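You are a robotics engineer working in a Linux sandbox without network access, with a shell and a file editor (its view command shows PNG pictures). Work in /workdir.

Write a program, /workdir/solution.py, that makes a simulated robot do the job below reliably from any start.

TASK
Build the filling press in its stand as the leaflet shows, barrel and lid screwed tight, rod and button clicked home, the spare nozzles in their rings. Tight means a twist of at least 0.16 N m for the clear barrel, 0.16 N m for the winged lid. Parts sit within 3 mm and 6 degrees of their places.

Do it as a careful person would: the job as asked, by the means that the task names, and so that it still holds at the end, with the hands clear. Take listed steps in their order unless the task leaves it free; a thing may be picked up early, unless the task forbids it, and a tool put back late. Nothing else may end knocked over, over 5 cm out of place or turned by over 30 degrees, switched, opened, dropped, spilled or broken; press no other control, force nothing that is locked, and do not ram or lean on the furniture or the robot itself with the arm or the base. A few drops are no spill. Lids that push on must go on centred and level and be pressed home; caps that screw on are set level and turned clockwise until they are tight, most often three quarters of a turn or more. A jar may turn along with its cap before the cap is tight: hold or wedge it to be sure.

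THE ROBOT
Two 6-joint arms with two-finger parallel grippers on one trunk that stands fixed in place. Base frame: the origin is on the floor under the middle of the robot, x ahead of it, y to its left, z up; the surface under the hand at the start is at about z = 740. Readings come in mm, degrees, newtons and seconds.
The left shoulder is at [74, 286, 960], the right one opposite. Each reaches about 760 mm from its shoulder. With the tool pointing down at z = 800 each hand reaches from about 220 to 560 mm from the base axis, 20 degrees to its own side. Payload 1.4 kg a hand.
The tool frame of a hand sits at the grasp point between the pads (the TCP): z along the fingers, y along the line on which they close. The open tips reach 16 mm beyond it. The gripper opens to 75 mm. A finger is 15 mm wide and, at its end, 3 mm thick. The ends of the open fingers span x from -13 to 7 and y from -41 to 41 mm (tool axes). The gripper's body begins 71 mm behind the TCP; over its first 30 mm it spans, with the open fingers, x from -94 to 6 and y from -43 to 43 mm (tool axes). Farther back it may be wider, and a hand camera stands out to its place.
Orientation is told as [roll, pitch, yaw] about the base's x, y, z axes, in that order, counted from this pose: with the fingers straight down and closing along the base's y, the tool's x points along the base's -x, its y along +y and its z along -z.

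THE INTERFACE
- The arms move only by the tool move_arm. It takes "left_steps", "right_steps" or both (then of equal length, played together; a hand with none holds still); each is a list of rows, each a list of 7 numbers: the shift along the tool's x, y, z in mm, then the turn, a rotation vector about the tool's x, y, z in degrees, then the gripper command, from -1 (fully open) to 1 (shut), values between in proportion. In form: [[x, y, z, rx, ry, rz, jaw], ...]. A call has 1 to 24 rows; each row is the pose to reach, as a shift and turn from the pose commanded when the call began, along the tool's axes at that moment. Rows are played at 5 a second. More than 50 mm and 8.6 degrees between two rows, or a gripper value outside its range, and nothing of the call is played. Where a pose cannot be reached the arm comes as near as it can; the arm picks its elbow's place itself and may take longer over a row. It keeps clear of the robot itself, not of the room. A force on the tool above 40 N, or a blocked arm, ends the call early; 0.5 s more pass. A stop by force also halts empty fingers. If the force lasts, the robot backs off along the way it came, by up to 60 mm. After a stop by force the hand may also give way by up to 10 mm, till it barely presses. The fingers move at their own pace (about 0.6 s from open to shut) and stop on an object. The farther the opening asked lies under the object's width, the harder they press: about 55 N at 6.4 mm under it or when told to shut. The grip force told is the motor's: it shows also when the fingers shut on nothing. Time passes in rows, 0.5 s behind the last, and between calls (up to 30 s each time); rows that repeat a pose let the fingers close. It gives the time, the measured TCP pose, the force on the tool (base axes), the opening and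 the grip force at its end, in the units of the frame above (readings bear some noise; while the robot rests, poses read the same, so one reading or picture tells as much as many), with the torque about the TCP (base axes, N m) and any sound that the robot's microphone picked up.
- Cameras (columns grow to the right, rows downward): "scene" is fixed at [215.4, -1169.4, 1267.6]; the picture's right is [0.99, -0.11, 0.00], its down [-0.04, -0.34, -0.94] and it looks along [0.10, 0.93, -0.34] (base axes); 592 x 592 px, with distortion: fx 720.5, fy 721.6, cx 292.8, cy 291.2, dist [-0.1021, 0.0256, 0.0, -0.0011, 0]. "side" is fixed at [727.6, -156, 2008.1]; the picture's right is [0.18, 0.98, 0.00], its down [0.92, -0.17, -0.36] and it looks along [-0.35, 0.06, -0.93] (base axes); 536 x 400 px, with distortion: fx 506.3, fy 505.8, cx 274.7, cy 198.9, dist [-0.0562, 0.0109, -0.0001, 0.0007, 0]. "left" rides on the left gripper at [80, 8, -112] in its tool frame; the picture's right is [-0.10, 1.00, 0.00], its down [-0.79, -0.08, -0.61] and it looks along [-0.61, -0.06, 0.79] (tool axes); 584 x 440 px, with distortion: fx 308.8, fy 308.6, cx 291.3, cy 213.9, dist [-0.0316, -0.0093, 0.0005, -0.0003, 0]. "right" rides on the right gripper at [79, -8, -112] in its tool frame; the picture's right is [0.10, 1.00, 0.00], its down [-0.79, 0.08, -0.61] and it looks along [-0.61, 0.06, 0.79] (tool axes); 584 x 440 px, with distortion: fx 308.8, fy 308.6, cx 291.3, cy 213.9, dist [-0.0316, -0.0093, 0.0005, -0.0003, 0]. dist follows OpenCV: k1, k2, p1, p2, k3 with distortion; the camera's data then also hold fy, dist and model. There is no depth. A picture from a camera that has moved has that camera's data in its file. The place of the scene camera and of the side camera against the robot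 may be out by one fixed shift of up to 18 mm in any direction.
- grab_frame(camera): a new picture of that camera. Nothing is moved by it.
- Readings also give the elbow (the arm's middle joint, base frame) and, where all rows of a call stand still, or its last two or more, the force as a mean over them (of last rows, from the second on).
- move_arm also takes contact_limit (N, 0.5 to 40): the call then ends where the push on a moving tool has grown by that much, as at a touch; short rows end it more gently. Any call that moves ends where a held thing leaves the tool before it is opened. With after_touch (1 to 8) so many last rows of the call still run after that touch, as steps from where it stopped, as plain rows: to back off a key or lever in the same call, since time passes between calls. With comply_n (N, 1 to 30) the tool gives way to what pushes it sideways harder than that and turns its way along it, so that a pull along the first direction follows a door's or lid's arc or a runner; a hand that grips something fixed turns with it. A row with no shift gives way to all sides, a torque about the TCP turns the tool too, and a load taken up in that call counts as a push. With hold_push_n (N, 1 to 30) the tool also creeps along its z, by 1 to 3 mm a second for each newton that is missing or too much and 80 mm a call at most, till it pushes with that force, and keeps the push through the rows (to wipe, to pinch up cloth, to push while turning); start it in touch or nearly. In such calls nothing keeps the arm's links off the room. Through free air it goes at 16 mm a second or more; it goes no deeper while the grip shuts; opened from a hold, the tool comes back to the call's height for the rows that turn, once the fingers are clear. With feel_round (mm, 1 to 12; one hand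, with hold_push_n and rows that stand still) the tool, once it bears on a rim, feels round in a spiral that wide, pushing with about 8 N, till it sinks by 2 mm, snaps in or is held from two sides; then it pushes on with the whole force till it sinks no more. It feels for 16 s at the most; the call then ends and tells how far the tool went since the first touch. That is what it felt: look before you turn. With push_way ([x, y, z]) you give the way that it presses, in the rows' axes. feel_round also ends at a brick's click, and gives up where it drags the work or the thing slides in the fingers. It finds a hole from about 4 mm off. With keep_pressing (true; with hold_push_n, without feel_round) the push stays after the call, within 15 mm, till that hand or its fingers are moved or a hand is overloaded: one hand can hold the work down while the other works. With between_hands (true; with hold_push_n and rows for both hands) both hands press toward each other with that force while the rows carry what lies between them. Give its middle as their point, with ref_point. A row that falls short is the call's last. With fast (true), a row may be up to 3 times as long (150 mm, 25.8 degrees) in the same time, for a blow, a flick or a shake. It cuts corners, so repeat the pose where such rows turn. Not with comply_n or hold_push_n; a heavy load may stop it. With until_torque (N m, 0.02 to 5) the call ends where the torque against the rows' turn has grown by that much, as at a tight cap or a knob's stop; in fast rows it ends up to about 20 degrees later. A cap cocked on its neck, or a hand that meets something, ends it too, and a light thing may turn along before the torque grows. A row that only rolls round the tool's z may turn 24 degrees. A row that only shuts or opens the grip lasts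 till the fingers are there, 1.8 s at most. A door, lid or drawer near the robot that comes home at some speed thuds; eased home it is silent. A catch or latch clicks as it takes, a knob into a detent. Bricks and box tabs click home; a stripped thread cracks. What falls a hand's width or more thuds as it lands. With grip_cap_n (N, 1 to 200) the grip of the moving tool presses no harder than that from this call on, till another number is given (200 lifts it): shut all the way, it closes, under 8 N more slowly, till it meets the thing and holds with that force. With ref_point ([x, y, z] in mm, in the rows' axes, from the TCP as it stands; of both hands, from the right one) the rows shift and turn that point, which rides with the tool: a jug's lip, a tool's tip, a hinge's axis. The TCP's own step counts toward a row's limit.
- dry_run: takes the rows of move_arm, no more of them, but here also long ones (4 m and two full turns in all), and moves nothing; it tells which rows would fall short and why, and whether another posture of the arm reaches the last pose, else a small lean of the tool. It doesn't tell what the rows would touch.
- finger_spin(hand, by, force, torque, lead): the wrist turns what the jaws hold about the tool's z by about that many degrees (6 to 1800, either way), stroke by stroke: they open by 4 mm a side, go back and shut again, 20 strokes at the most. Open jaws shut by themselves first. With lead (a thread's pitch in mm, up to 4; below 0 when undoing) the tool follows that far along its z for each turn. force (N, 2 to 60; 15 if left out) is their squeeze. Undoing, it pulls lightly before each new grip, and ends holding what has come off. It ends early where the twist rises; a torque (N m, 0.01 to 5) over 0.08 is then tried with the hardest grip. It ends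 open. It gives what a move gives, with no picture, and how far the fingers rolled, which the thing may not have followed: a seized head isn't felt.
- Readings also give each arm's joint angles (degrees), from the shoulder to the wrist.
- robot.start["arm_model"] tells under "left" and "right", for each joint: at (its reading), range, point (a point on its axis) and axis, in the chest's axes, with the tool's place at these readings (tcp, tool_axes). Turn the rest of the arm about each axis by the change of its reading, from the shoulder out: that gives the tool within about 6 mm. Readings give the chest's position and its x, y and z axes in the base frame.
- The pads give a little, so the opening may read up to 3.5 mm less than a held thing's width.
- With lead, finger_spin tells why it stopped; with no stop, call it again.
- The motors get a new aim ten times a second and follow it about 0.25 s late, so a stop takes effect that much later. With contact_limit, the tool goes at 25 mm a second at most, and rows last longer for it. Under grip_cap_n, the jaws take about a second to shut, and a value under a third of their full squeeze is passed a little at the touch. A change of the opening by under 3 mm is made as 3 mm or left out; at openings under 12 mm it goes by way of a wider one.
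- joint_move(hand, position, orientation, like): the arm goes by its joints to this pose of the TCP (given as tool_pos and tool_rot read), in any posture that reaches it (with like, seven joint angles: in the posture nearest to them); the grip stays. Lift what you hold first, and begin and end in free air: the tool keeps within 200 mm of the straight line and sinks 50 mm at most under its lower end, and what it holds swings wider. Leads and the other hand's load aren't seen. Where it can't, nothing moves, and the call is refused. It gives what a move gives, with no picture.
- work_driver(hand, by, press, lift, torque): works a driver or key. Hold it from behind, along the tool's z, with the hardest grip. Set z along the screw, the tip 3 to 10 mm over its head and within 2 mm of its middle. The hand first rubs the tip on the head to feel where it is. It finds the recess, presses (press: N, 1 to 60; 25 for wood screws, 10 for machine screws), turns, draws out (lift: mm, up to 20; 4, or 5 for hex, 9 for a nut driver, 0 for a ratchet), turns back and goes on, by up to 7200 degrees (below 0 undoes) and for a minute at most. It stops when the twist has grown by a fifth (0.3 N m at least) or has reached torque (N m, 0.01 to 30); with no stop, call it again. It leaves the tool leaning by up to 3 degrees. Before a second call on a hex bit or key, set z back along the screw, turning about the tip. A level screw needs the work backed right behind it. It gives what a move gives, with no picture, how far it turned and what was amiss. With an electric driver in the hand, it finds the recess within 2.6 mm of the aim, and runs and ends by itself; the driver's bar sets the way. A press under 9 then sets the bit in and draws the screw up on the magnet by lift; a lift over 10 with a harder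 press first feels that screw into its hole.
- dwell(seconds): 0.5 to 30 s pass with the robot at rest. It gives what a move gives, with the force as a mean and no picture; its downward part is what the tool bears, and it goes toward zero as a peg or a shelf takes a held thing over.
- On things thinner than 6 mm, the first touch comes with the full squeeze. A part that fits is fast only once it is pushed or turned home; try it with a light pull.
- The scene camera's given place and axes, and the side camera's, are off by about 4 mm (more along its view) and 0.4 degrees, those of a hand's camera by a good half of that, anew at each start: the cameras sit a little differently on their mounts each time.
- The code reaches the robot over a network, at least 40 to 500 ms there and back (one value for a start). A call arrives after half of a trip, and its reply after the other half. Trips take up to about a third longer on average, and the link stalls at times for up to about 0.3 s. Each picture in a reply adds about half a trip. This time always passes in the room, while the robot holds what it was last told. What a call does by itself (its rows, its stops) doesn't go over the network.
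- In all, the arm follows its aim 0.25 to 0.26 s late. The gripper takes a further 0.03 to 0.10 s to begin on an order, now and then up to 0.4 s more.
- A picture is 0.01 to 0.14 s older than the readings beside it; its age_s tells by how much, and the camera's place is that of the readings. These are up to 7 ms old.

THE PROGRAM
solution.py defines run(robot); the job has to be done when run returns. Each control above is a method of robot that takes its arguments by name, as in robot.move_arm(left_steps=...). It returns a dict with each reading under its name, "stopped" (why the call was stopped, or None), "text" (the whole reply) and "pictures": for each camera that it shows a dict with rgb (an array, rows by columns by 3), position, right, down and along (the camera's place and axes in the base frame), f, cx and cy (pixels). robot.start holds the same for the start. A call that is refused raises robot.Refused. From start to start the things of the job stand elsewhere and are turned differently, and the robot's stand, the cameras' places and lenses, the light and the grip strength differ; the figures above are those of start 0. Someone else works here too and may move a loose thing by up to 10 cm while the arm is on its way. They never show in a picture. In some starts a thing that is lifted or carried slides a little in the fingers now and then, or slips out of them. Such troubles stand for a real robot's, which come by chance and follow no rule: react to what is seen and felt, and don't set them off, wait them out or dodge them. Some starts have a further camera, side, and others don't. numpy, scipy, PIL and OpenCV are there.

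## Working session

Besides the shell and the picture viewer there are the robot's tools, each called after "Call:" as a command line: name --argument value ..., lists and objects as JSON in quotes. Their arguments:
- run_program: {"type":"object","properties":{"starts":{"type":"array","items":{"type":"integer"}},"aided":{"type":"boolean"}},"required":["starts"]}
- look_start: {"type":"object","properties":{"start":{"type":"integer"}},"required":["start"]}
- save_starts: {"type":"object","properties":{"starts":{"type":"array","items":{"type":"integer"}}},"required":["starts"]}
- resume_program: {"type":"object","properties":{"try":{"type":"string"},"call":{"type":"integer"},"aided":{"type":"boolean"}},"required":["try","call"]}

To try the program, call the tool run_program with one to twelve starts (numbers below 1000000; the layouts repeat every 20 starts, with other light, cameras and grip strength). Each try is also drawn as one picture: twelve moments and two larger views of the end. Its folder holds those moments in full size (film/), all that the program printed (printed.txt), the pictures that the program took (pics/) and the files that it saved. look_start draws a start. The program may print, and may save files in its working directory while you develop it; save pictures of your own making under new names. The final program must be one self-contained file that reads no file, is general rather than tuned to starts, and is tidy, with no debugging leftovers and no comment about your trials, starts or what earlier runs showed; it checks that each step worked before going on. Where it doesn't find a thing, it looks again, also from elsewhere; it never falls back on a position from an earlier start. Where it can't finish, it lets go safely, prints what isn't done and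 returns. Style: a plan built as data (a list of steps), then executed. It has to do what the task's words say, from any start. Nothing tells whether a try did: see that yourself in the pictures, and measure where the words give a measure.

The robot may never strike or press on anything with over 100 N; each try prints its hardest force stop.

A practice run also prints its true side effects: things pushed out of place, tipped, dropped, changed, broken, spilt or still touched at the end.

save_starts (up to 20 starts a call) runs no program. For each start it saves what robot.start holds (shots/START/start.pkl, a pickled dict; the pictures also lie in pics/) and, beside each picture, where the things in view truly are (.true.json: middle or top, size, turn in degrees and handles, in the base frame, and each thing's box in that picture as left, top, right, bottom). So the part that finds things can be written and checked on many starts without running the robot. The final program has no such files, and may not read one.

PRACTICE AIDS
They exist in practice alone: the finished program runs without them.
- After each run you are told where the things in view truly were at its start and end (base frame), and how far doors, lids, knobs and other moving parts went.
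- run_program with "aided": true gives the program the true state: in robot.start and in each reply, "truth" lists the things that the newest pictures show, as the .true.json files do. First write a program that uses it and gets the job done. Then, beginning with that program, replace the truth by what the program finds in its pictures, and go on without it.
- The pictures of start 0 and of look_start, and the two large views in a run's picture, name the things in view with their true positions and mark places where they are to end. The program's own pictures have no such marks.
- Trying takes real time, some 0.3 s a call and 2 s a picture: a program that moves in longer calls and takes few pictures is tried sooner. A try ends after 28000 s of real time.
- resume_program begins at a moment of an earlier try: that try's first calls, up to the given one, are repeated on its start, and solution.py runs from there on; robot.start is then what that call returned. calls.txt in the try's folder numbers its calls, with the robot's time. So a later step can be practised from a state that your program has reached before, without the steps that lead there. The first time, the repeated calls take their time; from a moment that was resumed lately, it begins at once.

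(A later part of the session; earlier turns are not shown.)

```bash
cd /workdir && ls && wc -l src/*.py x_*.py && cat mk.sh && cat x_e1.py x_resume.py x_job.py
```

```text
bak
dev.py
ed.py
kin.py
lay.py
lg.sh
lib0.py
lib1.py
lib2.py
log.txt
meas.py
mk.sh
montage.py
o1.txt
o2.txt
pics
runs
sfm.py
shots
showv.py
solution.py
src
start0
surv.py
t1.py
t10.py
t11.py
t12.py
t13.py
t14.py
t15.py
t16.py
t2.py
t3.py
t4.py
t5.py
t6.py
t7.py
t8.py
t9.py
v
x_aided.py
x_e1.py
x_fric.py
x_job.py
x_resume.py
x_run.py
x_survey.py
   192 src/a_geometry.py
   165 src/b_shapes.py
   162 src/c_views.py
    79 src/d_parts.py
   196 src/e_calibration.py
   126 src/f_arm.py
   256 src/g_space.py
   103 src/h_find.py
   171 src/i_scene.py
   345 src/j_job.py
    39 x_aided.py
     4 x_e1.py
    20 x_fric.py
    59 x_job.py
    30 x_resume.py
    16 x_run.py
    20 x_survey.py
  1983 total
#!/bin/bash
cat /workdir/src/[a-y]_*.py "$@" > /workdir/solution.py
def run(robot):
    j=restore(robot,'022_start5',587)
    j.seat(PLAN[7],j.things['lid'],0.3)
    go_on(j,'lid')
import glob,os
def restore(robot,run,call,rebuild=False):
    """Job as it was in runs/<run> after that call"""
    d='/workdir/runs/'+run; V,start,T=pickle.load(open(sorted(glob.glob(d+'/s[0-9]*.pkl'),key=lambda f:int(os.path.basename(f)[1:-4]))[0] if not os.path.exists(d+'/origin') else open(d+'/origin').read(),'rb'))
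    open('origin','w').write(open(d+'/origin').read() if os.path.exists(d+'/origin') else sorted(glob.glob(d+'/s[0-9]*.pkl'),key=lambda f:int(os.path.basename(f)[1:-4]))[0])
    V=[View(dict(pic,rgb=cv2.imdecode(png,1)),side,q,Pose(*cam),[(s,Pose(*p)) for s,p in zip([PALM,FINGERS[-1],FINGERS[1]],bl)]) for side,q,cam,bl,pic,png in V]
    spy=Spy(robot); now=spy.start; spy.start=start; j=Job(spy); spy.calls=call; spy.truth.update(T)
    for a in j.arms.values():
        if f'{a.side}_tool_pos' in now: a.note(now)
    P=lambda p:p and Pose(*p)
    if rebuild:
        lf,ta=j.look_from,Arm.take_aim; j.look_from=lambda places:V; Arm.take_aim=lambda s:None; j.survey(); del j.look_from; Arm.take_aim=ta
        for a in j.arms.values(): a.aim=a.q
        return j
    S=pickle.load(open(f'{d}/st{call}.pkl','rb')); j.calibration.values=S['values']; j.overview=V; j.calibration.update(V); spy.truth.update(S['truth'])
    for n,p in S['poses'].items(): j.things[n].pose=P(p)
    j.seated.update({j.things[n]:P(p) for n,p in S['seated'].items()})
    for s,(aim,op,load) in S['arms'].items():
        a=j.arms[s]; a.aim,a.opening=aim,op
        if f'{s}_tool_pos' not in now: a.note(robot.dwell(seconds=0.5)); spy.calls+=1
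        if load: t=j.things[load[0]]; a.load=Load(t,t.holds[load[1]],P(load[2]))
    j.space.leaflets=[Hull(c) for c in S['leaflets']]; j.space.known_table=Hull(S['table']); j.space.note_table()
    return j
def go_on(j,part,upto='button'):
    names=[s.part for s in PLAN]
    try:
        for step in PLAN[names.index(part):names.index(upto)+1]:
            log('=====',step.part); j.carry_out(step); log('truth',SPY.tr(step.part))
        j.stand_clear(); print('done',SPY.calls)
    except Exception as e: log(traceback.format_exc()); print('FAILED',repr(e),SPY.calls)
import pickle, time, traceback
np.set_printoptions(linewidth=200,suppress=True,precision=2)
NAMES={'press stand':'stand','drying block':'block','nozzle ring':'ring','clear barrel':'barrel','plunger rod':'rod','winged lid':'lid','thumb button':'button','piston':'piston','green nozzle':'green nozzle','pink nozzle':'pink nozzle','yellow nozzle':'yellow nozzle'}
def tpose(t):
    P=Pose([*t['centre'][:2],t['foot_top_z'][0]],turn_z(t['yaw']))
    if t['name']=='press stand': P=P*Pose([10,0,0])
    if t['tilt']>45:
        h={'clear barrel':100}.get(t['name'],38)
        P=Pose(t['centre'],turn_z(t['yaw'])@turn_y(t['tilt']))*Pose([0,0,-h/2])
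    return P
class Spy:
    def __init__(self,robot):
        global SPY; SPY=self
        self.robot=robot; self.start=robot.start; self.Refused=robot.Refused; self.truth={}; self.calls=0; self.see(robot.start)
    def see(self,r):
        for t in r.get('truth',[]) or []: self.truth[NAMES.get(t['name'],t['name'])]=t
    def __getattr__(self,n):
        f=getattr(self.robot,n)
        def g(**k):
            r=f(**k); self.calls+=1
            if n=='grab_frame': self.see(r)
            else:
                for l in r.get('text','').split('\n'):
                    if l and not l.startswith(('left_','right_','time_s','chest','left joints','right joints')): log('   >>',l[:200])
            return r
        return g
    def tr(self,n):
        t=self.truth.get(n); return t and (t['centre'],t['foot_top_z'],t['yaw'],t['tilt'])
LOG=open('log.txt','w')
def packv(view): return (view.side,view.q,(view.camera.pos,view.camera.rot),[(p.pos,p.rot) for s,p in view.blockers[:3]],dict(f=view.focal[0],fy=view.focal[1],cx=view.middle[0],cy=view.middle[1],dist=view.lens),cv2.imencode('.png',view.rgb)[1])
def log(*a,view=None,items=(),survey=None):
    print(SPY.calls,*a,file=LOG,flush=True)
    snapshot()
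    if survey is not None: pickle.dump(([packv(v) for v in survey],SPY.start if a[0]=='survey' else None,dict(SPY.truth)),open(f's{SPY.calls}.pkl','wb'))
    if view is not None:
        pickle.dump((a[:2],view.side,view.q,(view.camera.pos,view.camera.rot),[(p.pos,p.rot) for s,p in view.blockers[:3]],dict(f=view.focal[0],fy=view.focal[1],cx=view.middle[0],cy=view.middle[1],dist=view.lens),
            cv2.imencode('.png',view.rgb)[1],[([k for k,v in globals().items() if v is s][0],p.pos,p.rot) for g,gp in items for s,p in ([(m,gp*mp) for m,mp in g.members] if isinstance(g,Group) else [(g,gp)])],dict(SPY.truth)),open(f'v{SPY.calls}_{a[0].split()[-1]}_{a[1] if isinstance(a[1],str) else ""}.pkl'.replace(' ','-'),'wb'))
def report(arm, seat, tag=''):
    part = arm.loaded_tool() * arm.load.pose
    d = seat.inverse * part
    w = arm.exerted(part.pos,-Z*3)
    log(f'   {tag} at', d.pos.round(1), 'lean', rotation_vector(turn_onto(Z, d.axis))[:2].round(1), 'yaw %.1f' % wrap(d.yaw, arm.load.thing.period or 15), 'F', w[:3].round(1))
JOB=None
_init=Job.__init__
def _i(self,robot):
    global JOB; _init(self,robot); JOB=self
Job.__init__=_i
def pp(p): return p and (p.pos,p.rot)
def snapshot():
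    j=JOB
    if j is None or j.space.known_table is None: return
    pickle.dump(dict(values=j.calibration.values,mounts={s:pp(m) for s,m in j.calibration.mounts.items()},poses={n:pp(t.pose) for n,t in j.things.items()},seated={t.name:pp(p) for t,p in j.seated.items()},
        arms={s:(a.aim,a.opening,a.load and (a.load.thing.name,a.load.thing.holds.index(a.load.hold),pp(a.load.pose))) for s,a in j.arms.items()},leaflets=[h.corners for h in j.space.leaflets],table=j.space.known_table.corners[j.space.known_table.hull.vertices],truth=SPY.truth),open(f'st{SPY.calls}.pkl','wb'))
_run=run
def run(robot):
    t0=time.time()
    try: _run(Spy(robot))
    except Exception as e: log(traceback.format_exc()); print('CRASH',repr(e))
    print('calls',SPY.calls,'real',round(time.time()-t0),'cpu',round(time.process_time()))
```

```bash
cd /workdir && cat src/j_job.py
```

```text
# ---------------------------------------------------------------- the job

@dataclass
class Step:
    """A part's seat in the stand's frame, and heights counted from that seat."""
    part: str
    join: str      # "drop", "nest", "screw" or "click"
    x: float
    z: float
    above: float   # where it is brought to first
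    rims: tuple    # where it may catch on its way down
    rests: float   # where it comes to rest; for a drop, where it is let go
    cap: bool = False  # whether it goes over what is there, not into it


PLAN = [Step("green nozzle", "drop", RING_XS["green nozzle"], 20, above=38, rims=(), rests=1),
        Step("pink nozzle", "drop", RING_XS["pink nozzle"], 20, above=38, rims=(), rests=1),
        Step("ring", "nest", POCKET_X, 44, above=32, rims=(6,), rests=0),
        Step("yellow nozzle", "drop", POCKET_X, 23, above=50, rims=(), rests=17),
        Step("barrel", "screw", POCKET_X, 47, above=38, rims=(12,), rests=6),
        Step("piston", "drop", POCKET_X, 61, above=106, rims=(86,), rests=77),
        Step("rod", "click", POCKET_X, 72.7, above=86, rims=(11,), rests=1.5),
        Step("lid", "screw", POCKET_X, 136, above=56, rims=(33, 23, 11), rests=6, cap=True),
        Step("button", "click", POCKET_X, 171, above=30, rims=(9.5,), rests=1.5, cap=True)]
ATTEMPTS = 6
LIGHT_PUSH = 3.0
SEARCHES = ((3, 0.7, 0), (5, 1.2, 1.5), (3, 1.5, 4))  # lean, sideways force and radius of each round of feeling for a hole
CLICK_PUSHES = (6, 10, 14, 17, 20, 24)
RISING_TWIST, TIGHT_TWIST = 0.2, 0.4  # as the joints show them, with about 0.1 of friction
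THREAD_PITCH = 3.0


class Job(Scene):
    """Takes the parts and fits them."""

    @property
    def holder(self):
        return next((arm for arm in self.arms.values() if arm.load), None)

    # ------------------------------------------------------------ taking and putting down

    def reach_over(self, grasp):
        """Brings the open hand above the grasp and takes a picture."""
        grasp.arm.opening = min(grasp.hold.width + grasp.site.play, OPEN)
        self.travel(grasp.arm, (grasp.site.pose * grasp.pose).shifted(Z * grasp.site.rise))
        return grasp.arm.look()

    def close_on(self, thing, pose, grasp):
        arm, tool = grasp.arm, pose * grasp.pose
        arm.settle_at(tool.shifted(Z * 20), 3)
        arm.settle_at(tool, 1.3)
        if length(arm.tool.pos - tool.pos) > 4:
            raise Trouble(f"the fingers did not get round the {thing.name}")
        arm.grip(thing.force)
        log("  grip", tool.step_to(arm.tool), arm.width)
        held = arm.tool.inverse * pose
        off_centre = held(Z * grasp.pose(GRIP_POINT)[2])[1]
        arm.load, thing.pose = Load(thing, grasp.hold, held.shifted(-Y * off_centre)), None
        if not arm.holding:
            raise Trouble(f"the fingers missed the {thing.name}")

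    def take(self, thing, goal):
        """Picks the part up and gives the site to carry it to: the goal, or a place for a new grasp."""
        for _ in range(5):
            carry = self.space.next_carry(thing, goal)
            if not carry:
                raise Trouble(f"the {thing.name} lies where no hand can take it")
            grasp, destination = carry
            log("take", thing.name, grasp.arm.side, "tilt", round(bearing([-grasp.pose.axis[2], grasp.pose.rot[2, 0] * -1])), grasp.hold.fingertips, thing.pose.pos,
                "to goal" if destination is goal else ("relay", destination.pose.pos, upright(destination.pose)))
            thing.pose = grasp.site.pose
            pose = self.measure(thing, self.reach_over(grasp), turns=(-6, 0, 6))
            if not pose:
                self.locate(thing, thing.pose.pos)
            elif length(pose.pos - grasp.site.pose.pos) < 6:
                self.close_on(thing, pose, grasp)
                grasp.arm.move_to(grasp.arm.tool.shifted((pose.axis if upright(pose) else Z) * grasp.site.rise))
                self.measure_load(grasp.arm, grasp.arm.look())
                return destination
        raise Trouble(f"the {thing.name} is never where it was seen")

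    def let_go(self, arm, site):
        load = arm.load
        load.thing.pose, arm.load = arm.tool * load.pose, None
        arm.open_to(load.hold.width + site.play)
        arm.move_to(arm.tool.shifted(Z * site.rise))

    def put_down(self, arm, site=None):
        """Sets the load on the table, at the site if the hand can get there."""
        thing = arm.load.thing
        if not site or np.isinf(self.space.placing(arm, site)[1]):
            site = min(self.space.waysides(thing), key=lambda s: self.space.placing(arm, s)[1], default=None)
            if not site or np.isinf(self.space.placing(arm, site)[1]):
                raise Trouble(f"there is no place to put the {thing.name} down")
        self.travel(arm, self.space.placing(arm, site)[0].shifted(Z * 30))
        self.measure_load(arm, arm.look())
        tool = self.space.placing(arm, site)[0]
        arm.move_to(tool.shifted(Z * 6))
        arm.move_to(tool.shifted(-Z * 2), pace=4)
        log("  put down", tool.step_to(arm.tool))
        self.let_go(arm, site)
        thing.pose = settled(thing, thing.pose)

    def fetch(self, thing, goal):
        """Ends with the part in a hand, in a grasp that suits the goal."""
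        for _ in range(6):
            destination = goal if self.holder else self.take(thing, goal)
            if destination is goal and self.suits(self.holder, goal):
                return self.holder
            self.put_down(self.holder, destination if destination is not goal else None)
        raise Trouble(f"no grasp on the {thing.name} suits its seat")

    def suits(self, arm, goal):
        load = arm.load
        fingertips = load.pose.inverse([(-5, 0, 15), (7, 0, 15)])[:, 2].min()
        too_low = load.thing.stands_well and fingertips < load.hold.fingertips - 3
        return not too_low and np.isfinite(self.space.placing(arm, goal)[1])

    # ------------------------------------------------------------ bringing a part into its hole

    def site(self, step, height, rise):
        pose = self.stand.pose * Pose([step.x, 0, step.z + height])
        touching = [self.stand] + [thing for thing, seat in self.seated.items() if seat.pos[0] == step.x]
        return Site(pose, rise, tuple(touching), 12, 3 if step.part == "barrel" else 1.5, 60 if step.part == "ring" else 15)

    def entry(self, step):
        """The site at which the hand is lowest while it brings the part."""
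        return self.site(step, step.rests, step.above - step.rests)

    def seat(self, step, thing, height):
        """Notes that the part is in its hole, so far above its seat."""
        pose = thing.pose or self.holder.tool * self.holder.load.pose
        self.seated[thing] = Pose([step.x, 0, step.z + height], turn_z(pose.yaw - self.stand.pose.yaw))
        thing.pose = thing.pose and self.stand.pose * self.seated[thing]

    def insert(self, step, thing):
        """Brings the part into its hole; the hand still holds it."""
        for offset in [(0, 0, 0), (0, 0, 0)] + [turn_z(a)[:, 0] * 1.8 for a in (0, 180, 90, 270)]:
            site = self.entry(step)
            arm = self.fetch(thing, site)
            tool = self.space.placing(arm, site)[0].shifted(Z * site.rise)
            if length(tool.step_to(arm.tool)) > 8:
                self.travel(arm, tool)
            view = arm.look()
            self.measure_load(arm, view)
            seat = self.measure_stand(view) * Pose([step.x, 0, step.z])
            if not self.suits(arm, self.entry(step)):
                continue
            tools = [seat * Pose(rot=turn_z(a)) * arm.load.pose.inverse for a in range(0, 360, site.turn_step)]
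            tool = min(tools, key=lambda t: length(t.step_to(arm.tool)[3:])).shifted(offset)
            height = self.lower(arm, step, seat, tool)
            if height is not None:
                self.seat(step, thing, np.clip(height, 0, step.rests))
                return
            arm.play([arm.q])
            arm.move_to(tool.shifted(Z * step.above))
        raise Trouble(f"the {thing.name} does not go into its hole")

    def lower(self, arm, step, seat, tool):
        """Lowers the load past each rim; tool is the pose that has it seated. Gives the height it gets to, or None if it sticks."""
        def height():
            return (seat.inverse * arm.loaded_tool() * arm.load.pose).pos[2]

        arm.settle_at(tool.shifted(Z * (step.above - 6)), 1.5)
        for rim, below in zip(step.rims, (*step.rims[1:], step.rests)):
            if height() > rim + 7:
                arm.settle_at(tool.shifted(Z * (rim + 5)))
            report(arm, seat, "over")
            arm.move_to(tool.shifted(Z * (rim - 5)), pace=3)
            report(arm, seat, "touch")
            for search in (*SEARCHES, None):
                if height() < rim - min(3.5, (rim - below) / 2):
                    break
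                if not search:
                    return None
                self.feel(arm, tool.shifted(Z * (rim - 2)), seat(Z * (rim - 2)), step.cap, *search)
                report(arm, seat, "rocked")
            tool = tool.shifted((arm.loaded_tool().pos - tool.pos) * [1, 1, 0])
        if step.join != "drop":
            self.push(arm, LIGHT_PUSH)
        else:
            arm.settle_at(tool.shifted(Z * min(step.rests + 12, height())))
            arm.move_to(tool.shifted(Z * step.rests), pace=4)
        report(arm, seat, "down")
        return height() if height() < step.rests + 4.5 else None

    def feel(self, arm, tool, point, cap, lean, drag, radius):
        """Rocks the load round under a light push, drawing it the way that hooks its lowest edge behind the rim."""
        angles = np.arange(0, 541, 30)
        aims = []
        for angle, share in zip(angles, np.minimum(1, np.minimum(angles, angles[-1] - angles) / 90)):
            way = turn_z(angle + (90 if cap else -90))[:, 0] * share
            rocked = tool.turned_about(point, rotation(turn_z(angle)[:, 0] * lean * share)).shifted(way * radius)
            aims.append(arm.pressing_aim(rocked, point, way * drag - Z * LIGHT_PUSH * min(1, (angle + 30) / 90)))
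        arm.play(aims)

    # ------------------------------------------------------------ making it fast

    def push(self, arm, force):
        """Presses the load straight down where it is."""
        part = arm.loaded_tool() * arm.load.pose
        tool = arm.loaded_tool().turned_about(part.pos, turn_onto(part.axis, Z))
        arm.play([arm.pressing_aim(tool, part.pos, -Z * force)] * 2)

    def take_seated(self, step, thing, firm=False):
        """Grips a part that is in its hole, so that it can be turned."""
        height = self.seated[thing].pos[2] - step.z
        for _ in range(3):
            grasp = self.space.best_stroke(thing, replace(self.site(step, height, 40), pose=thing.pose), firm)
            if not grasp:
                break
            log("  stroke", grasp.arm.side, round(angle_between(grasp.pose.axis, -Z)), grasp.hold.fingertips)
            view = self.reach_over(grasp)
            if thing.shape is LID:
                self.measure(thing, view, 5, range(-45, 46, 5))
                self.seat(step, thing, height)
            stand = self.measure_stand(view)
            if abs(wrap(thing.pose.yaw - grasp.site.pose.yaw)) < 8:
                self.close_on(thing, stand * self.seated[thing], grasp)
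                return grasp.arm
        raise Trouble(f"no hand can get at the {thing.name}")

    def release(self, step, thing, height):
        arm = self.holder
        if step.join != "drop":
            arm.play([arm.q])
        self.let_go(arm, self.site(step, height, 29 if step.part == "piston" else 40))
        self.seat(step, thing, height)

    def click(self, step, thing):
        arm = self.holder or self.take_seated(step, thing)
        for force in CLICK_PUSHES:
            if not arm.clicked:
                self.push(arm, force)
                report(arm, self.stand.pose * Pose([step.x, 0, step.z]), f"{force} N")
        self.push(arm, LIGHT_PUSH)
        if not arm.clicked:
            raise Trouble(f"the {thing.name} does not click")

    def turn(self, arm, site):
        """Turns the seated load clockwise as far as the arm can. Gives the angle and the twists that it met."""
        start, angle, twists = arm.loaded_tool(), 0.0, [0.0]
        axis = (start * arm.load.pose).pos
        while max(twists) < TIGHT_TWIST and sum(twist > RISING_TWIST for twist in twists) < 5:
            further = 8 if twists[-1] > RISING_TWIST else 20
            tools = [start.turned_about(axis, turn_z(-a)).shifted(-Z * a * THREAD_PITCH / 360) for a in np.linspace(angle, angle + further, 5)[1:]]
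            if np.isinf(self.space.efforts(arm, arm.load.thing, arm.load.hold, stack(tools), site, spare=False)).any():
                break
            arm.play([arm.pressing_aim(tool, axis, -Z * LIGHT_PUSH) for tool in tools])
            angle += further
            twists.append(-arm.exerted(axis, -Z * LIGHT_PUSH)[5])
        log("  turned", angle, np.array(twists[1:]))
        return angle, twists

    def screw(self, step, thing):
        """Stroke by stroke until the twist shows the part to be tight."""
        firm, total = False, 0
        for _ in range(30):
            arm, height = self.holder or self.take_seated(step, thing, firm), self.seated[thing].pos[2] - step.z
            angle, twists = self.turn(arm, self.site(step, height, 40))
            total += angle
            if max(twists) >= TIGHT_TWIST:
                log("  tight after", total)
                return
            firm = max(twists) > RISING_TWIST
            self.release(step, thing, max(0.0, height - angle * THREAD_PITCH / 360))
        raise Trouble(f"the {thing.name} does not get tight")

    # ------------------------------------------------------------ the steps

    def check(self, step, thing, view):
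        """Whether the view shows the part in its seat."""
        expected = self.measure_stand(view) * self.seated[thing]
        fit = fit_shape(thing.shape, expected, [view], (1, 1, 1, 1, 1, 10), blockers=self.blockers(thing, expected), reach=4)
        log("  check", thing.name, round(fit.match, 2), fit.count, expected.step_to(fit.pose), view=view, items=[(thing.shape, fit.pose)])

    def fit_part(self, step):
        thing = self.things[step.part]
        if thing not in self.seated:
            self.insert(step, thing)
        if step.join == "screw":
            self.screw(step, thing)
        elif step.join == "click":
            self.click(step, thing)
        if self.holder:
            self.release(step, thing, 0.0)
        arm = next(a for a in self.arms.values() if not a.parked)
        self.check(step, thing, arm.look())

    def recover(self, step):
        """Gets the hands into free air, and finds the part again if it got away."""
        thing, lost = self.things[step.part], False
        for arm in self.arms.values():
            if arm.parked and not arm.load:
                continue
            arm.play([arm.q] * 2)
            if arm.load and thing in self.seated:
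                self.release(step, thing, self.seated[thing].pos[2] - step.z)
            elif arm.load and not arm.holding:
                thing.pose, arm.load, lost = arm.tool * arm.load.pose, None, True
            if not arm.load:
                arm.open_to(arm.width + 12)
            tools = [arm.tool.shifted(Z * up) for up in (50, 30, 15, 0)]
            arm.move_to(next((t for t in tools if joint_margins(arm.reading_for(t)).min() > 1), arm.tool))
            arm.take_aim()
        if lost:
            self.locate(thing, thing.pose.pos)

    def carry_out(self, step):
        for arm in self.arms.values():
            arm.heard = ""
        for attempt in range(ATTEMPTS):
            try:
                if attempt:
                    self.recover(step)
                return self.fit_part(step)
            except Trouble as trouble:
                print(f"{step.part}: {trouble}")
                log("TROUBLE", trouble)
        raise Trouble(f"the {step.part} could not be fitted")

    def stand_clear(self):
        if self.holder:
            self.put_down(self.holder)
        for arm in self.arms.values():
            self.park(arm)


def run(robot):
    job, to_do = Job(robot), list(PLAN)
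    try:
        job.survey()
        while to_do:
            log("=====", to_do[0].part)
            job.carry_out(to_do[0])
            log("truth", SPY.tr(to_do[0].part))
            to_do.pop(0)
    except (Trouble, robot.Refused) as trouble:
        print(f"Stopped: {trouble}. Not done: {', '.join(step.part for step in to_do)}.")
    try:
        job.stand_clear()
    except (Trouble, robot.Refused) as trouble:
        print(f"The hands could not be drawn back: {trouble}.")
    if not to_do:
        print("The filling press is built.")
```

Call:
resume_program --try "022_start5" --call 587 --aided true

```text
start 5: the program ran to its end; ended at 2065 s after 625 calls; force stops 0; side effects: none; picture: runs/023_start5/film.png
truly, at the start (base frame, mm): press stand middle [577.0, -15.0, 765.0], turned -90.0 degrees; nozzle ring middle [472.0, 74.0, 747.0], turned 149.0 degrees; pink nozzle middle [608.0, 182.0, 759.0], turned 43.0 degrees; yellow nozzle middle [517.0, 266.0, 759.0], turned 42.0 degrees; green nozzle middle [313.0, 134.0, 759.0], turned 20.0 degrees; piston middle [502.0, -185.0, 751.0], turned 2.0 degrees; clear barrel middle [363.0, 4.0, 760.0], turned -10.0 degrees; plunger rod middle [393.0, 89.0, 798.0], turned -82.0 degrees; winged lid middle [385.0, -105.0, 751.0], turned -174.0 degrees; thumb button middle [673.0, -97.0, 752.0], turned -4.0 degrees; drying block middle [383.0, 154.0, 756.0], turned -82.0 degrees; green felt pen middle [447.0, 414.0, 758.0], turned -90.0 degrees; crank handle middle [347.0, 460.0, 756.0], turned -90.0 degrees; pen rest middle [447.0, 409.0, 749.0], turned -90.0 degrees; thumb nut middle [522.0, 420.0, 747.0], turned -90.0 degrees; rubber chuck middle [347.0, 525.0, 750.0], turned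 -90.0 degrees
truly, at the end (base frame, mm): press stand middle [577.0, -15.0, 765.0], turned -90.0 degrees; nozzle ring middle [546.0, 163.0, 765.0], turned 61.0 degrees; pink nozzle middle [576.0, -77.0, 779.0], turned 0.0 degrees; yellow nozzle middle [549.0, 168.0, 765.0], turned -174.0 degrees; green nozzle middle [576.0, -34.0, 779.0], turned 76.0 degrees; piston middle [533.0, 140.0, 763.0], turned 157.0 degrees; clear barrel middle [523.0, 123.0, 763.0], turned -29.0 degrees; plunger rod middle [506.0, 93.0, 753.0], turned -44.0 degrees; winged lid middle [552.0, 98.0, 767.0], turned 168.0 degrees; thumb button middle [673.0, -97.0, 752.0], turned -4.0 degrees; crank handle middle [347.0, 460.0, 756.0], turned -90.0 degrees; rubber chuck middle [347.0, 525.0, 750.0], turned -90.0 degrees; green felt pen middle [447.0, 414.0, 758.0], turned -90.0 degrees; small wheel middle [427.0, 525.0, 754.0], turned -90.0 degrees; pen rest middle [447.0, 409.0, 749.0], turned -90.0 degrees; drive wheel middle [402.0, 620.0, 753.0], turned -90.0 degrees
lid: the stand is nowhere to be seen
lid: the stand is nowhere to be seen
lid: the stand is nowhere to be seen
lid: the stand is nowhere to be seen
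lid: the stand is nowhere to be seen
lid: the stand is nowhere to be seen
FAILED Trouble('the lid could not be fitted') 1212
```

```bash
cd /workdir && cat src/a_geometry.py src/b_shapes.py src/c_views.py
```

```text
"""Builds the filling press in its stand with a two-armed robot.

The hands first photograph the table. From those pictures the program works out how far the
arms truly are from their readings and where the parts lie. It then carries out PLAN: each part
is measured from close by, picked up, measured again in the fingers, set in its place and checked.
Lengths are in mm, angles in degrees, forces in N and torques in N m.
"""
import functools
import itertools
from dataclasses import dataclass, replace

import cv2
import numpy as np
from scipy.fft import fft2, ifft2
from scipy.linalg import block_diag
from scipy.sparse import coo_matrix
from scipy.sparse.csgraph import connected_components
from scipy.spatial import ConvexHull, distance_matrix
from scipy.spatial.transform import Rotation

TABLE = 740.0
X, Y, Z = np.eye(3)


# ---------------------------------------------------------------- geometry

def unit(v):
    v = np.asarray(v, float)
    return v / np.maximum(np.linalg.norm(v, axis=-1, keepdims=True), 1e-12)


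def length(v):
    return float(np.linalg.norm(v))


def wrap(angle, period=360.0):
    return (angle + period / 2) % period - period / 2


def bearing(v):
    return float(np.degrees(np.arctan2(v[1], v[0])))


def angle_between(a, b):
    return float(np.degrees(np.arccos(np.clip(unit(a) @ unit(b), -1, 1))))


def rotation(vector):
    return cv2.Rodrigues(np.radians(np.asarray(vector, float)))[0]


def rotation_vector(matrix):
    return Rotation.from_matrix(matrix).as_rotvec(degrees=True)


def turn_x(angle):
    return rotation(X * angle)


def turn_y(angle):
    return rotation(Y * angle)


def turn_z(angle):
    return rotation(Z * angle)


def turn_onto(a, b):
    """The smallest rotation that takes direction a to direction b."""
    return rotation(unit(np.cross(a, b)) * angle_between(a, b))


def cross_matrix(v):
    return np.cross(v[..., None, :], -np.eye(3))


class Pose:
    """A place and a set of axes; calling it takes points from its frame to its parent's."""

    def __init__(self, pos=(0, 0, 0), rot=np.eye(3)):
        self.pos, self.rot = np.array(pos, float), np.array(rot, float)

    def __call__(self, points):
        return np.asarray(points, float) @ self.rot.T + self.pos

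    def __mul__(self, other):
        return Pose(self(other.pos), self.rot @ other.rot)

    @property
    def inverse(self):
        return Pose(-self.pos @ self.rot, self.rot.T)

    @property
    def axis(self):
        return self.rot[:, 2]

    @property
    def yaw(self):
        return bearing(self.rot[:, 0])

    def shifted(self, shift):
        return Pose(self.pos + shift, self.rot)

    def moved(self, step):
        """Shifted by step[:3] and turned about its own origin by step[3:], in the parent's axes."""
        return Pose(self.pos + step[:3], rotation(step[3:]) @ self.rot)

    def step_to(self, other):
        return np.r_[other.pos - self.pos, rotation_vector(other.rot @ self.rot.T)]

    def turned_about(self, point, rot):
        return Pose(point + rot @ (self.pos - point), rot @ self.rot)


# ---------------------------------------------------------------- the arm

SIDES = {"left": 1, "right": -1}
TOOL_DOWN = np.diag([-1.0, 1.0, -1.0])
JOINT_MIN = np.array([-148, -88, 22, -88, 2, -118.0])
JOINT_MAX = np.array([173, 118, 175, 88, 178, 118.0])
JOINT_STIFFNESS = np.array([80, 80, 80, 10.5, 10.5, 10.5]) * np.pi / 180  # N m per degree
SHOULDER_OUT, UPPER_ARM, FOREARM, FOREARM_OFFSET, WRIST = 20.0, 264.0, 245.0, 60.0, 74.0
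TCP_FROM_WRIST = np.array([44.2, 0, 166.3])
LINK_MASSES = np.array([1.2, 1.0, 0.45, 0.9])


def arm_base(side):
    return np.array([60.0, 300.0 * SIDES[side], 960.0])


def read_pose(reply, side):
    turn = Rotation.from_euler("xyz", reply[f"{side}_tool_rot"], degrees=True).as_matrix()
    return Pose(reply[f"{side}_tool_pos"], turn @ TOOL_DOWN)


def tool_axes(heading, tilt):
    """Fingers closing level, tilted from straight down toward the heading, the camera behind them."""
    return turn_z(heading) @ turn_y(-tilt) @ TOOL_DOWN


def arm_chain(side, q):
    """The tool's pose, and a point and the direction of each joint's axis."""
    s = SIDES[side]
    rot = turn_z(-s * q[0])
    points, axes = [arm_base(side), arm_base(side) + rot[:, 0] * SHOULDER_OUT], [-s * Z]
    for angle, link in zip(q[1:4], ([0, 0, UPPER_ARM], [-FOREARM_OFFSET, 0, FOREARM], [0, 0, WRIST])):
        rot = rot @ turn_y(angle)
        axes.append(rot[:, 1])
        points.append(points[-1] + rot @ link)
    axes.append(-s * rot[:, 0])
    rot = rot @ turn_x(-s * (q[4] - 90)) @ turn_z(-s * q[5])
    axes.append(-s * rot[:, 2])
    points.append(points[-1])
    return Pose(points[-1] + rot @ TCP_FROM_WRIST, rot), np.array(points), np.array(axes)


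def forward(side, q):
    return arm_chain(side, q)[0]


def inverse(side, tool):
    """The joint angles for a tool pose, or for a stack of them; beyond reach the elbow comes out straight."""
    s = SIDES[side]
    wx, wy, wz = np.moveaxis(tool.pos - tool.rot @ TCP_FROM_WRIST - arm_base(side), -1, 0)
    swing = np.arctan2(wy, wx)
    (xx, xy, xz), (yx, yy, yz), (_, _, zz) = np.moveaxis(tool.rot, (-2, -1), (0, 1))
    cos, sin = np.cos(swing), np.sin(swing)
    pitch = np.arctan2(cos * xz + sin * yz, zz) % (2 * np.pi)
    out = np.hypot(wx, wy) - SHOULDER_OUT - WRIST * np.sin(pitch)
    up = wz - WRIST * np.cos(pitch)
    fore = np.hypot(FOREARM, FOREARM_OFFSET)
    bend = np.arccos(np.clip((out ** 2 + up ** 2 - UPPER_ARM ** 2 - fore ** 2) / (2 * UPPER_ARM * fore), -1, 1))
    shoulder = np.arctan2(out, up) - np.arctan2(fore * np.sin(bend), UPPER_ARM + fore * np.cos(bend))
    elbow = bend + np.arctan2(FOREARM_OFFSET, FOREARM)
    sideways = np.arcsin(np.clip(sin * xz - cos * yz, -1, 1))
    roll = np.arctan2(cos * yx - sin * xx, cos * yy - sin * xy)
    return np.degrees(np.stack([-s * swing, shoulder, elbow, pitch - shoulder - elbow, np.pi / 2 - s * sideways, -s * roll], -1))


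def weight_torques(side, q):
    """What the arm's own weight loads each joint with."""
    tool, points, axes = arm_chain(side, q)
    centres = np.r_[(points[1:4] + points[2:5]) / 2, [points[4] + tool.axis * 50]]
    carried = np.arange(6)[:, None] <= [1, 2, 3, 5]
    arms = ((centres - points[:, None]) * (LINK_MASSES * carried)[..., None]).sum(1)
    return (np.cross(arms, -9.81e-3 * Z) * axes).sum(1)


def joint_margins(q):
    return np.minimum(q - JOINT_MIN, JOINT_MAX - q)


# ---------------------------------------------------------------- shapes and their edges

EDGE_SPACING = 1.5


def line_points(a, b, spacing=EDGE_SPACING):
    """Points along a line, each with the line's direction."""
    count = max(1, int(length(b - a) / spacing))
    points = a + (b - a) * ((np.arange(count) + 0.5) / count)[:, None]
    return np.c_[points, np.tile(unit(b - a), (count, 1))]


def circle_points(radius, height, x=0.0):
    a = np.linspace(0, 2 * np.pi, max(12, int(2 * np.pi * radius / EDGE_SPACING)), endpoint=False) + 0.01
    return np.c_[x + radius * np.cos(a), radius * np.sin(a), np.full(len(a), height), -np.sin(a), np.cos(a), 0 * a]


class Lathe:
    """A solid turned about an upright axis; its profile of (radius, height) runs anticlockwise."""
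    CELL = 0.1

    def __init__(self, profile, x=0.0):
        self.profile, self.centre = np.array(profile, float), X * x
        self.low = self.profile[:, 1].min() - 1
        cells = (self.profile - [0, self.low]) / self.CELL
        self.section = np.zeros(np.ceil(cells.max(0))[::-1].astype(int) + 10, np.uint8)
        cv2.fillPoly(self.section, [np.round(cells * 16).astype(np.int32)], 1, shift=4)
        self.corners = np.array([turn_z(a) @ [r * 1.02, 0, h] for r, h in self.profile for a in range(0, 360, 30)]) + self.centre

    def contains(self, p):
        r = np.hypot(p[..., 0] - self.centre[0], p[..., 1]) / self.CELL + 0.5
        h = (p[..., 2] - self.low) / self.CELL + 0.5
        rows, columns = self.section.shape
        return self.section[np.clip(h, 0, rows - 1).astype(int), np.minimum(r, columns - 1).astype(int)] > 0

    def edges(self):
        return np.concatenate([circle_points(r, h, self.centre[0]) for r, h in self.profile if r > 0])

    def outline(self, eye):
        """The lines along which the rising walls turn away from the eye, each with its outward normal."""
        eye, lines = eye - self.centre, []
        for (r0, h0), (r1, h1) in zip(self.profile, np.roll(self.profile, -1, 0)):
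            if h1 - h0 < 1 or min(r0, r1) <= 0:
                continue
            slope = (r1 - r0) / (h1 - h0)
            cosine = (r0 + slope * (eye[2] - h0)) / max(length(eye[:2]), 1e-6)
            if abs(cosine) < 1:
                for sign in (-1, 1):
                    out = turn_z(bearing(eye) + sign * np.degrees(np.arccos(cosine)))[:, 0]
                    line = line_points(self.centre + out * r0 + Z * h0, self.centre + out * r1 + Z * h1)
                    lines.append(np.c_[line, np.tile(out, (len(line), 1))])
        return lines


class Hull:
    """A convex solid."""

    def __init__(self, corners):
        self.corners = np.array(corners, float)
        self.hull = ConvexHull(self.corners)
        self.planes = np.unique(self.hull.equations.round(5), axis=0)

    def contains(self, p):
        return self.distance(p) < 0

    def distance(self, p):
        return (p @ self.planes[:, :3].T + self.planes[:, 3]).max(-1)

    def edges(self):
        hull, lines = self.hull, []
        for i, neighbours in enumerate(hull.neighbors):
            for k, j in enumerate(neighbours):
                if j > i and hull.equations[i, :3] @ hull.equations[j, :3] < 0.99:
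                    lines.append(line_points(*self.corners[np.delete(hull.simplices[i], k)]))
        return np.concatenate(lines)

    def outline(self, eye):
        return []


def prism(outline, low, high):
    return Hull([(x, y, z) for x, y in outline for z in (low, high)])


def box(xs, ys, zs):
    return Hull(list(itertools.product(xs, ys, zs)))


def hexagon(across, x=0.0):
    """Two of its flats face along x."""
    return [turn_z(30 + 60 * k)[:2, 0] * across / np.sqrt(3) + [x, 0] for k in range(6)]


def cylinder(radius, low, high, x=0.0):
    return Lathe([(0, low), (radius, low), (radius, high), (0, high)], x)


class Shape:
    """Solids less holes, with painted marks; it tells which of its edges an eye can see."""
    SIGHT_STEPS = np.r_[0.4, np.arange(1, 16, 1.0), np.arange(16, 60, 2.0), np.arange(60, 130, 4.0)]

    def __init__(self, solids, holes=(), marks=(), clear=False):
        self.solids, self.holes, self.clear = solids, holes, clear
        edges = np.concatenate([s.edges() for s in (*solids, *holes)])
        across = unit(np.cross(edges[:, 3:], [0.37, 0.61, 0.7]))
        angles = np.radians(np.arange(7, 360, 15.0))[:, None, None]
        around = np.cos(angles) * across + np.sin(angles) * np.cross(edges[:, 3:], across)
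        inside = self.contains(edges[:, :3] + 0.7 * around)
        share = inside.mean(0)
        outward = -unit((around * inside[..., None]).sum(0))
        sharp = (share > 0.1) & (share < 0.9) & (abs(share - 0.5) > 0.08)
        painted = [np.c_[mark, np.tile(Z, (len(mark), 1))] for mark in marks]
        self.edges = np.concatenate([np.c_[edges, outward][sharp], *painted])
        self.corners = np.concatenate([solid.corners for solid in solids])
        self.low, self.high = self.edges[:, :3].min(0), self.edges[:, :3].max(0)
        self.centre, self.radius = (self.low + self.high) / 2, length(self.high - self.low) / 2

    def contains(self, p):
        inside = np.any([s.contains(p) for s in self.solids], 0)
        return inside & ~np.any([h.contains(p) for h in self.holes], 0) if self.holes else inside

    def hides(self, points, eye):
        """Which of the points, given in this shape's frame, it covers from the eye."""
        hidden = np.zeros(len(points), bool)
        if self.clear:
            return hidden
        way = unit(eye - points)
        with np.errstate(divide="ignore", invalid="ignore"):
            a, b = (self.low - 1 - points) / way, (self.high + 1 - points) / way
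        enter, leave = np.maximum(np.minimum(a, b).max(1), 0), np.maximum(a, b).min(1)
        crossing = np.nonzero(leave > enter)[0]
        if len(crossing):
            steps = self.SIGHT_STEPS[self.SIGHT_STEPS < (leave - enter)[crossing].max() + 4]
            samples = points[crossing, None] + way[crossing, None] * (enter[crossing, None] + steps)[..., None]
            hidden[crossing] = self.contains(samples).any(1)
        return hidden

    def visible_edges(self, pose, eye, blockers=()):
        """Rows of point and direction, in this shape's frame; blockers are pairs of shape and pose."""
        own_eye = pose.inverse(eye)
        edges = np.concatenate([self.edges] + [line for s in self.solids for line in s.outline(own_eye)])
        lifted = edges[:, :3] + 0.25 * edges[:, 6:]
        shown = ~self.hides(lifted, own_eye)
        for shape, place in blockers:
            shown[shown] = ~shape.hides((place.inverse * pose)(lifted[shown]), place.inverse(eye))
        return edges[shown, :6]


class Group:
    """Shapes that are fixed to one another, as pairs of shape and pose; none of them outweighs the others in a fit."""
    MOST_EDGES = 400

    def __init__(self, members):
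        self.members = members

    def visible_edges(self, pose, eye, blockers=()):
        rows = []
        for shape, place in self.members:
            others = [(s, pose * p) for s, p in self.members if p is not place]
            edges = shape.visible_edges(pose * place, eye, [*blockers, *others])
            edges = edges[::len(edges) // self.MOST_EDGES + 1]
            rows.append(np.c_[place(edges[:, :3]), edges[:, 3:] @ place.rot.T])
        return np.concatenate(rows)


# ---------------------------------------------------------------- pictures and fitting shapes to them

class View:
    """A hand camera's picture with the readings beside it; blockers are the shapes known to stand in its way."""

    def __init__(self, picture, side, q, camera, blockers):
        self.side, self.q, self.camera, self.blockers = side, q, camera, blockers
        self.jitter = np.zeros(6)  # what the joints were off in this picture alone
        self.rgb = np.ascontiguousarray(picture["rgb"])
        self.size = np.array(self.rgb.shape[1::-1])
        self.focal = np.array([picture["f"], picture.get("fy", picture["f"])], float)
        self.middle = np.array([picture["cx"], picture["cy"]], float)
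        self.lens = np.array(picture.get("dist", np.zeros(5)), float)
        self.tone = cv2.GaussianBlur(self.rgb.astype(np.float32), (0, 0), 0.7)
        gx, gy = (cv2.Sobel(self.tone, cv2.CV_32F, *d, scale=1 / 8) for d in ((1, 0), (0, 1)))
        xx, yy, xy = (gx * gx).sum(2), (gy * gy).sum(2), (gx * gy).sum(2)
        light = cv2.GaussianBlur(self.tone.mean(2), (0, 0), 4) + 60
        self.grain = light * max(float(np.percentile(np.sqrt(xx + yy) / light, 35)), 0.003)
        self.lines = cv2.GaussianBlur(np.dstack([xx - yy, 2 * xy]) / (xx + yy + (4 * self.grain) ** 2)[..., None], (0, 0), 0.8)

    def move_to(self, camera):
        """Takes a better estimate of where the camera was."""
        self.blockers = [(shape, camera * self.camera.inverse * pose) for shape, pose in self.blockers]
        self.camera = camera

    def uncovered(self):
        """A mask of the pixels that the hand does not cover."""
        mask = np.ones(self.rgb.shape[:2], np.uint8)
        for shape, pose in self.blockers:
            for solid in shape.solids:
                cv2.fillConvexPoly(mask, cv2.convexHull(self.project(pose(solid.corners)).astype(np.int32)), 0)
        mask[int(self.size[1] * 0.7):] = 0
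        return cv2.erode(mask, np.ones((13, 13)))

    def project(self, points):
        """Pixels of points in the base frame; those behind the camera land far outside the picture."""
        p = self.camera.inverse(points)
        depth = np.maximum(p[..., 2], 1e-3)
        x, y = p[..., 0] / depth, p[..., 1] / depth
        k1, k2, p1, p2, k3 = self.lens
        r2 = np.minimum(x * x + y * y, 2.0)
        gain = 1 + r2 * (k1 + r2 * (k2 + r2 * k3))
        xc, yc = np.clip(x, -2, 2), np.clip(y, -2, 2)
        bent = np.stack([x * gain + 2 * p1 * xc * yc + p2 * (r2 + 2 * xc * xc),
                         y * gain + 2 * p2 * xc * yc + p1 * (r2 + 2 * yc * yc)], -1)
        return np.clip(bent * self.focal + self.middle, -1e4, 1e4)

    def straightened(self, pixels):
        """Pixels as the slopes of their rays in the camera's frame."""
        matrix = np.array([[self.focal[0], 0, self.middle[0]], [0, self.focal[1], self.middle[1]], [0, 0, 1]])
        return cv2.undistortPoints(np.array(pixels, float).reshape(-1, 1, 2), matrix, self.lens).reshape(-1, 2)

    def rays(self, pixels):
        slopes = self.straightened(pixels)
        return unit(np.c_[slopes, np.ones(len(slopes))]) @ self.camera.rot.T

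    def shows(self, pixels, border=2):
        return ((pixels >= border) & (pixels <= self.size - 1 - border)).all(-1)

    def sample(self, image, pixels):
        """Values of the image at an array of pixels (rows by columns by 2)."""
        return cv2.remap(image, pixels.astype(np.float32), None, cv2.INTER_LINEAR, borderMode=cv2.BORDER_REPLICATE)

    def trace(self, edges, pose):
        """Where edges lie in the picture, and their normals there."""
        pixels = self.project(pose(edges[:, :3]))
        along = unit(self.project(pose(edges[:, :3] + 0.2 * edges[:, 3:])) - pixels)
        return pixels, along[:, ::-1] * [1, -1]

    def contrast(self, pixels, normals, offsets):
        """How sharply the colour changes along each normal at each offset, in units of the grain."""
        points = pixels[:, None] + normals[:, None] * offsets[None, :, None]
        across, along = 0.75 * normals[:, None], normals[:, None, ::-1] * [1, -1]
        change = sum(self.sample(self.tone, points + across + k * along) -
                     self.sample(self.tone, points - across + k * along) for k in (-1.2, 0, 1.2))
        return np.linalg.norm(change, axis=2) / (4.5 * self.sample(self.grain, pixels[:, None]))

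    def nearest_edges(self, pixels, normals, reach):
        """The offset of the likeliest edge along each normal, and a weight that is 0 where there is none."""
        offsets = np.arange(-np.ceil(reach) - 1, np.ceil(reach) + 1.01, 0.5)
        strength = self.contrast(pixels, normals, offsets)
        left, mid, right = strength[:, :-2], strength[:, 1:-1], strength[:, 2:]
        merit = np.where((mid >= left) & (mid > right) & (mid > 1.8), mid / (mid + 6), 0)
        best = (merit * np.exp(-(offsets[1:-1] / reach) ** 2)).argmax(1)
        rows = np.arange(len(best))
        a, b, c = left[rows, best], mid[rows, best], right[rows, best]
        offset = offsets[1:-1][best] + 0.25 * np.clip((c - a) / np.maximum(2 * b - a - c, 1e-6), -1, 1)
        return offset, np.minimum(merit[rows, best] * 2, 1)


@dataclass
class Fit:
    pose: Pose
    match: float = 0.0       # share of the visible edges that were found in the pictures
    count: int = 0           # number of visible edge points
    information: np.ndarray = None  # inverse covariance of the pose, from the pictures alone


def shown_edges(shape, pose, view, blockers=()):
    edges = shape.visible_edges(pose, view.camera.pos, [*(b for b in view.blockers if b[0] is not shape), *blockers])
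    return edges[view.shows(view.project(pose(edges[:, :3])), 3)]


def shift_scores(shape, pose, view, shifts, blockers=(), most=150):
    """For each shift of the shape, how well its edges line up with those of the picture (up to 1)."""
    edges = shown_edges(shape, pose, view, blockers)
    if len(edges) < 8:
        return None
    edges = edges[np.linspace(0, len(edges) - 1, min(most, len(edges))).astype(int)]
    nx, ny = view.trace(edges, pose)[1].T
    lines = view.sample(view.lines, view.project(pose(edges[:, :3]) + shifts[:, None]))
    return (lines[..., 0] * (nx * nx - ny * ny) + lines[..., 1] * 2 * nx * ny).mean(1)


def grid(radius, step, first=X, second=Y):
    steps = np.arange(-np.floor(radius / step), np.floor(radius / step) + 1) * step
    return np.array([a * first + b * second for a in steps for b in steps if np.hypot(a, b) <= radius + step / 2])


def best_placing(shape, poses, views, shifts, blockers=()):
    """The best of the poses, shifted by the best of the shifts, and its score."""
    best = poses[0], -1.0
    for pose in poses:
        scores = [shift_scores(shape, pose, view, shifts, blockers) for view in views]
        scores = [s for s in scores if s is not None]
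        if scores and (mean := np.mean(scores, 0)).max() > best[1]:
            best = pose.shifted(shifts[mean.argmax()]), float(mean.max())
    return best


def fit_shape(shape, pose, views, leeway, axes=np.eye(3), blockers=(), reach=4.0, prior=None):
    """Moves the shape onto the edges in the views.

    leeway tells how far it may lie from the prior pose along and about the given axes.
    """
    prior = prior or pose
    frame = block_diag(axes, axes)
    stiffness = frame @ np.diag(1 / np.square(leeway)) @ frame.T
    fit, shown = Fit(pose), []
    for k, radius in enumerate(np.r_[np.geomspace(reach, 1.5, 5), 1.5, 1.5]):
        if k in (0, 3):
            shown = [(view, shown_edges(shape, pose, view, blockers)) for view in views]
            shown = [(view, edges) for view, edges in shown if len(edges) >= 8]
        if not shown:
            return Fit(pose)
        normal, slope, found = stiffness.copy(), stiffness @ pose.step_to(prior), []
        for view, edges in shown:
            pixels, normals = view.trace(edges, pose)
            offset, weight = view.nearest_edges(pixels, normals, radius)
            found.append((weight > 0) & (abs(offset) < 1.0))
            points = pose(edges[:, :3])
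            pull = np.stack([((view.project(points + 0.1 * axis) - pixels) * normals).sum(1) * 10 for axis in (X, Y, Z)], 1)
            rows = np.c_[pull, np.radians(np.cross(points - pose.pos, pull))]
            weight = weight / (1 + (offset / (0.4 * radius)) ** 2) / max(1.0, len(edges) / 200)
            normal += rows.T @ (rows * weight[:, None])
            slope += rows.T @ (offset * weight)
        pose = pose.moved(np.linalg.solve(normal, slope))
        found = np.concatenate(found)
        fit = Fit(pose, float(found.mean()), len(found), normal - stiffness)
    return fit
```

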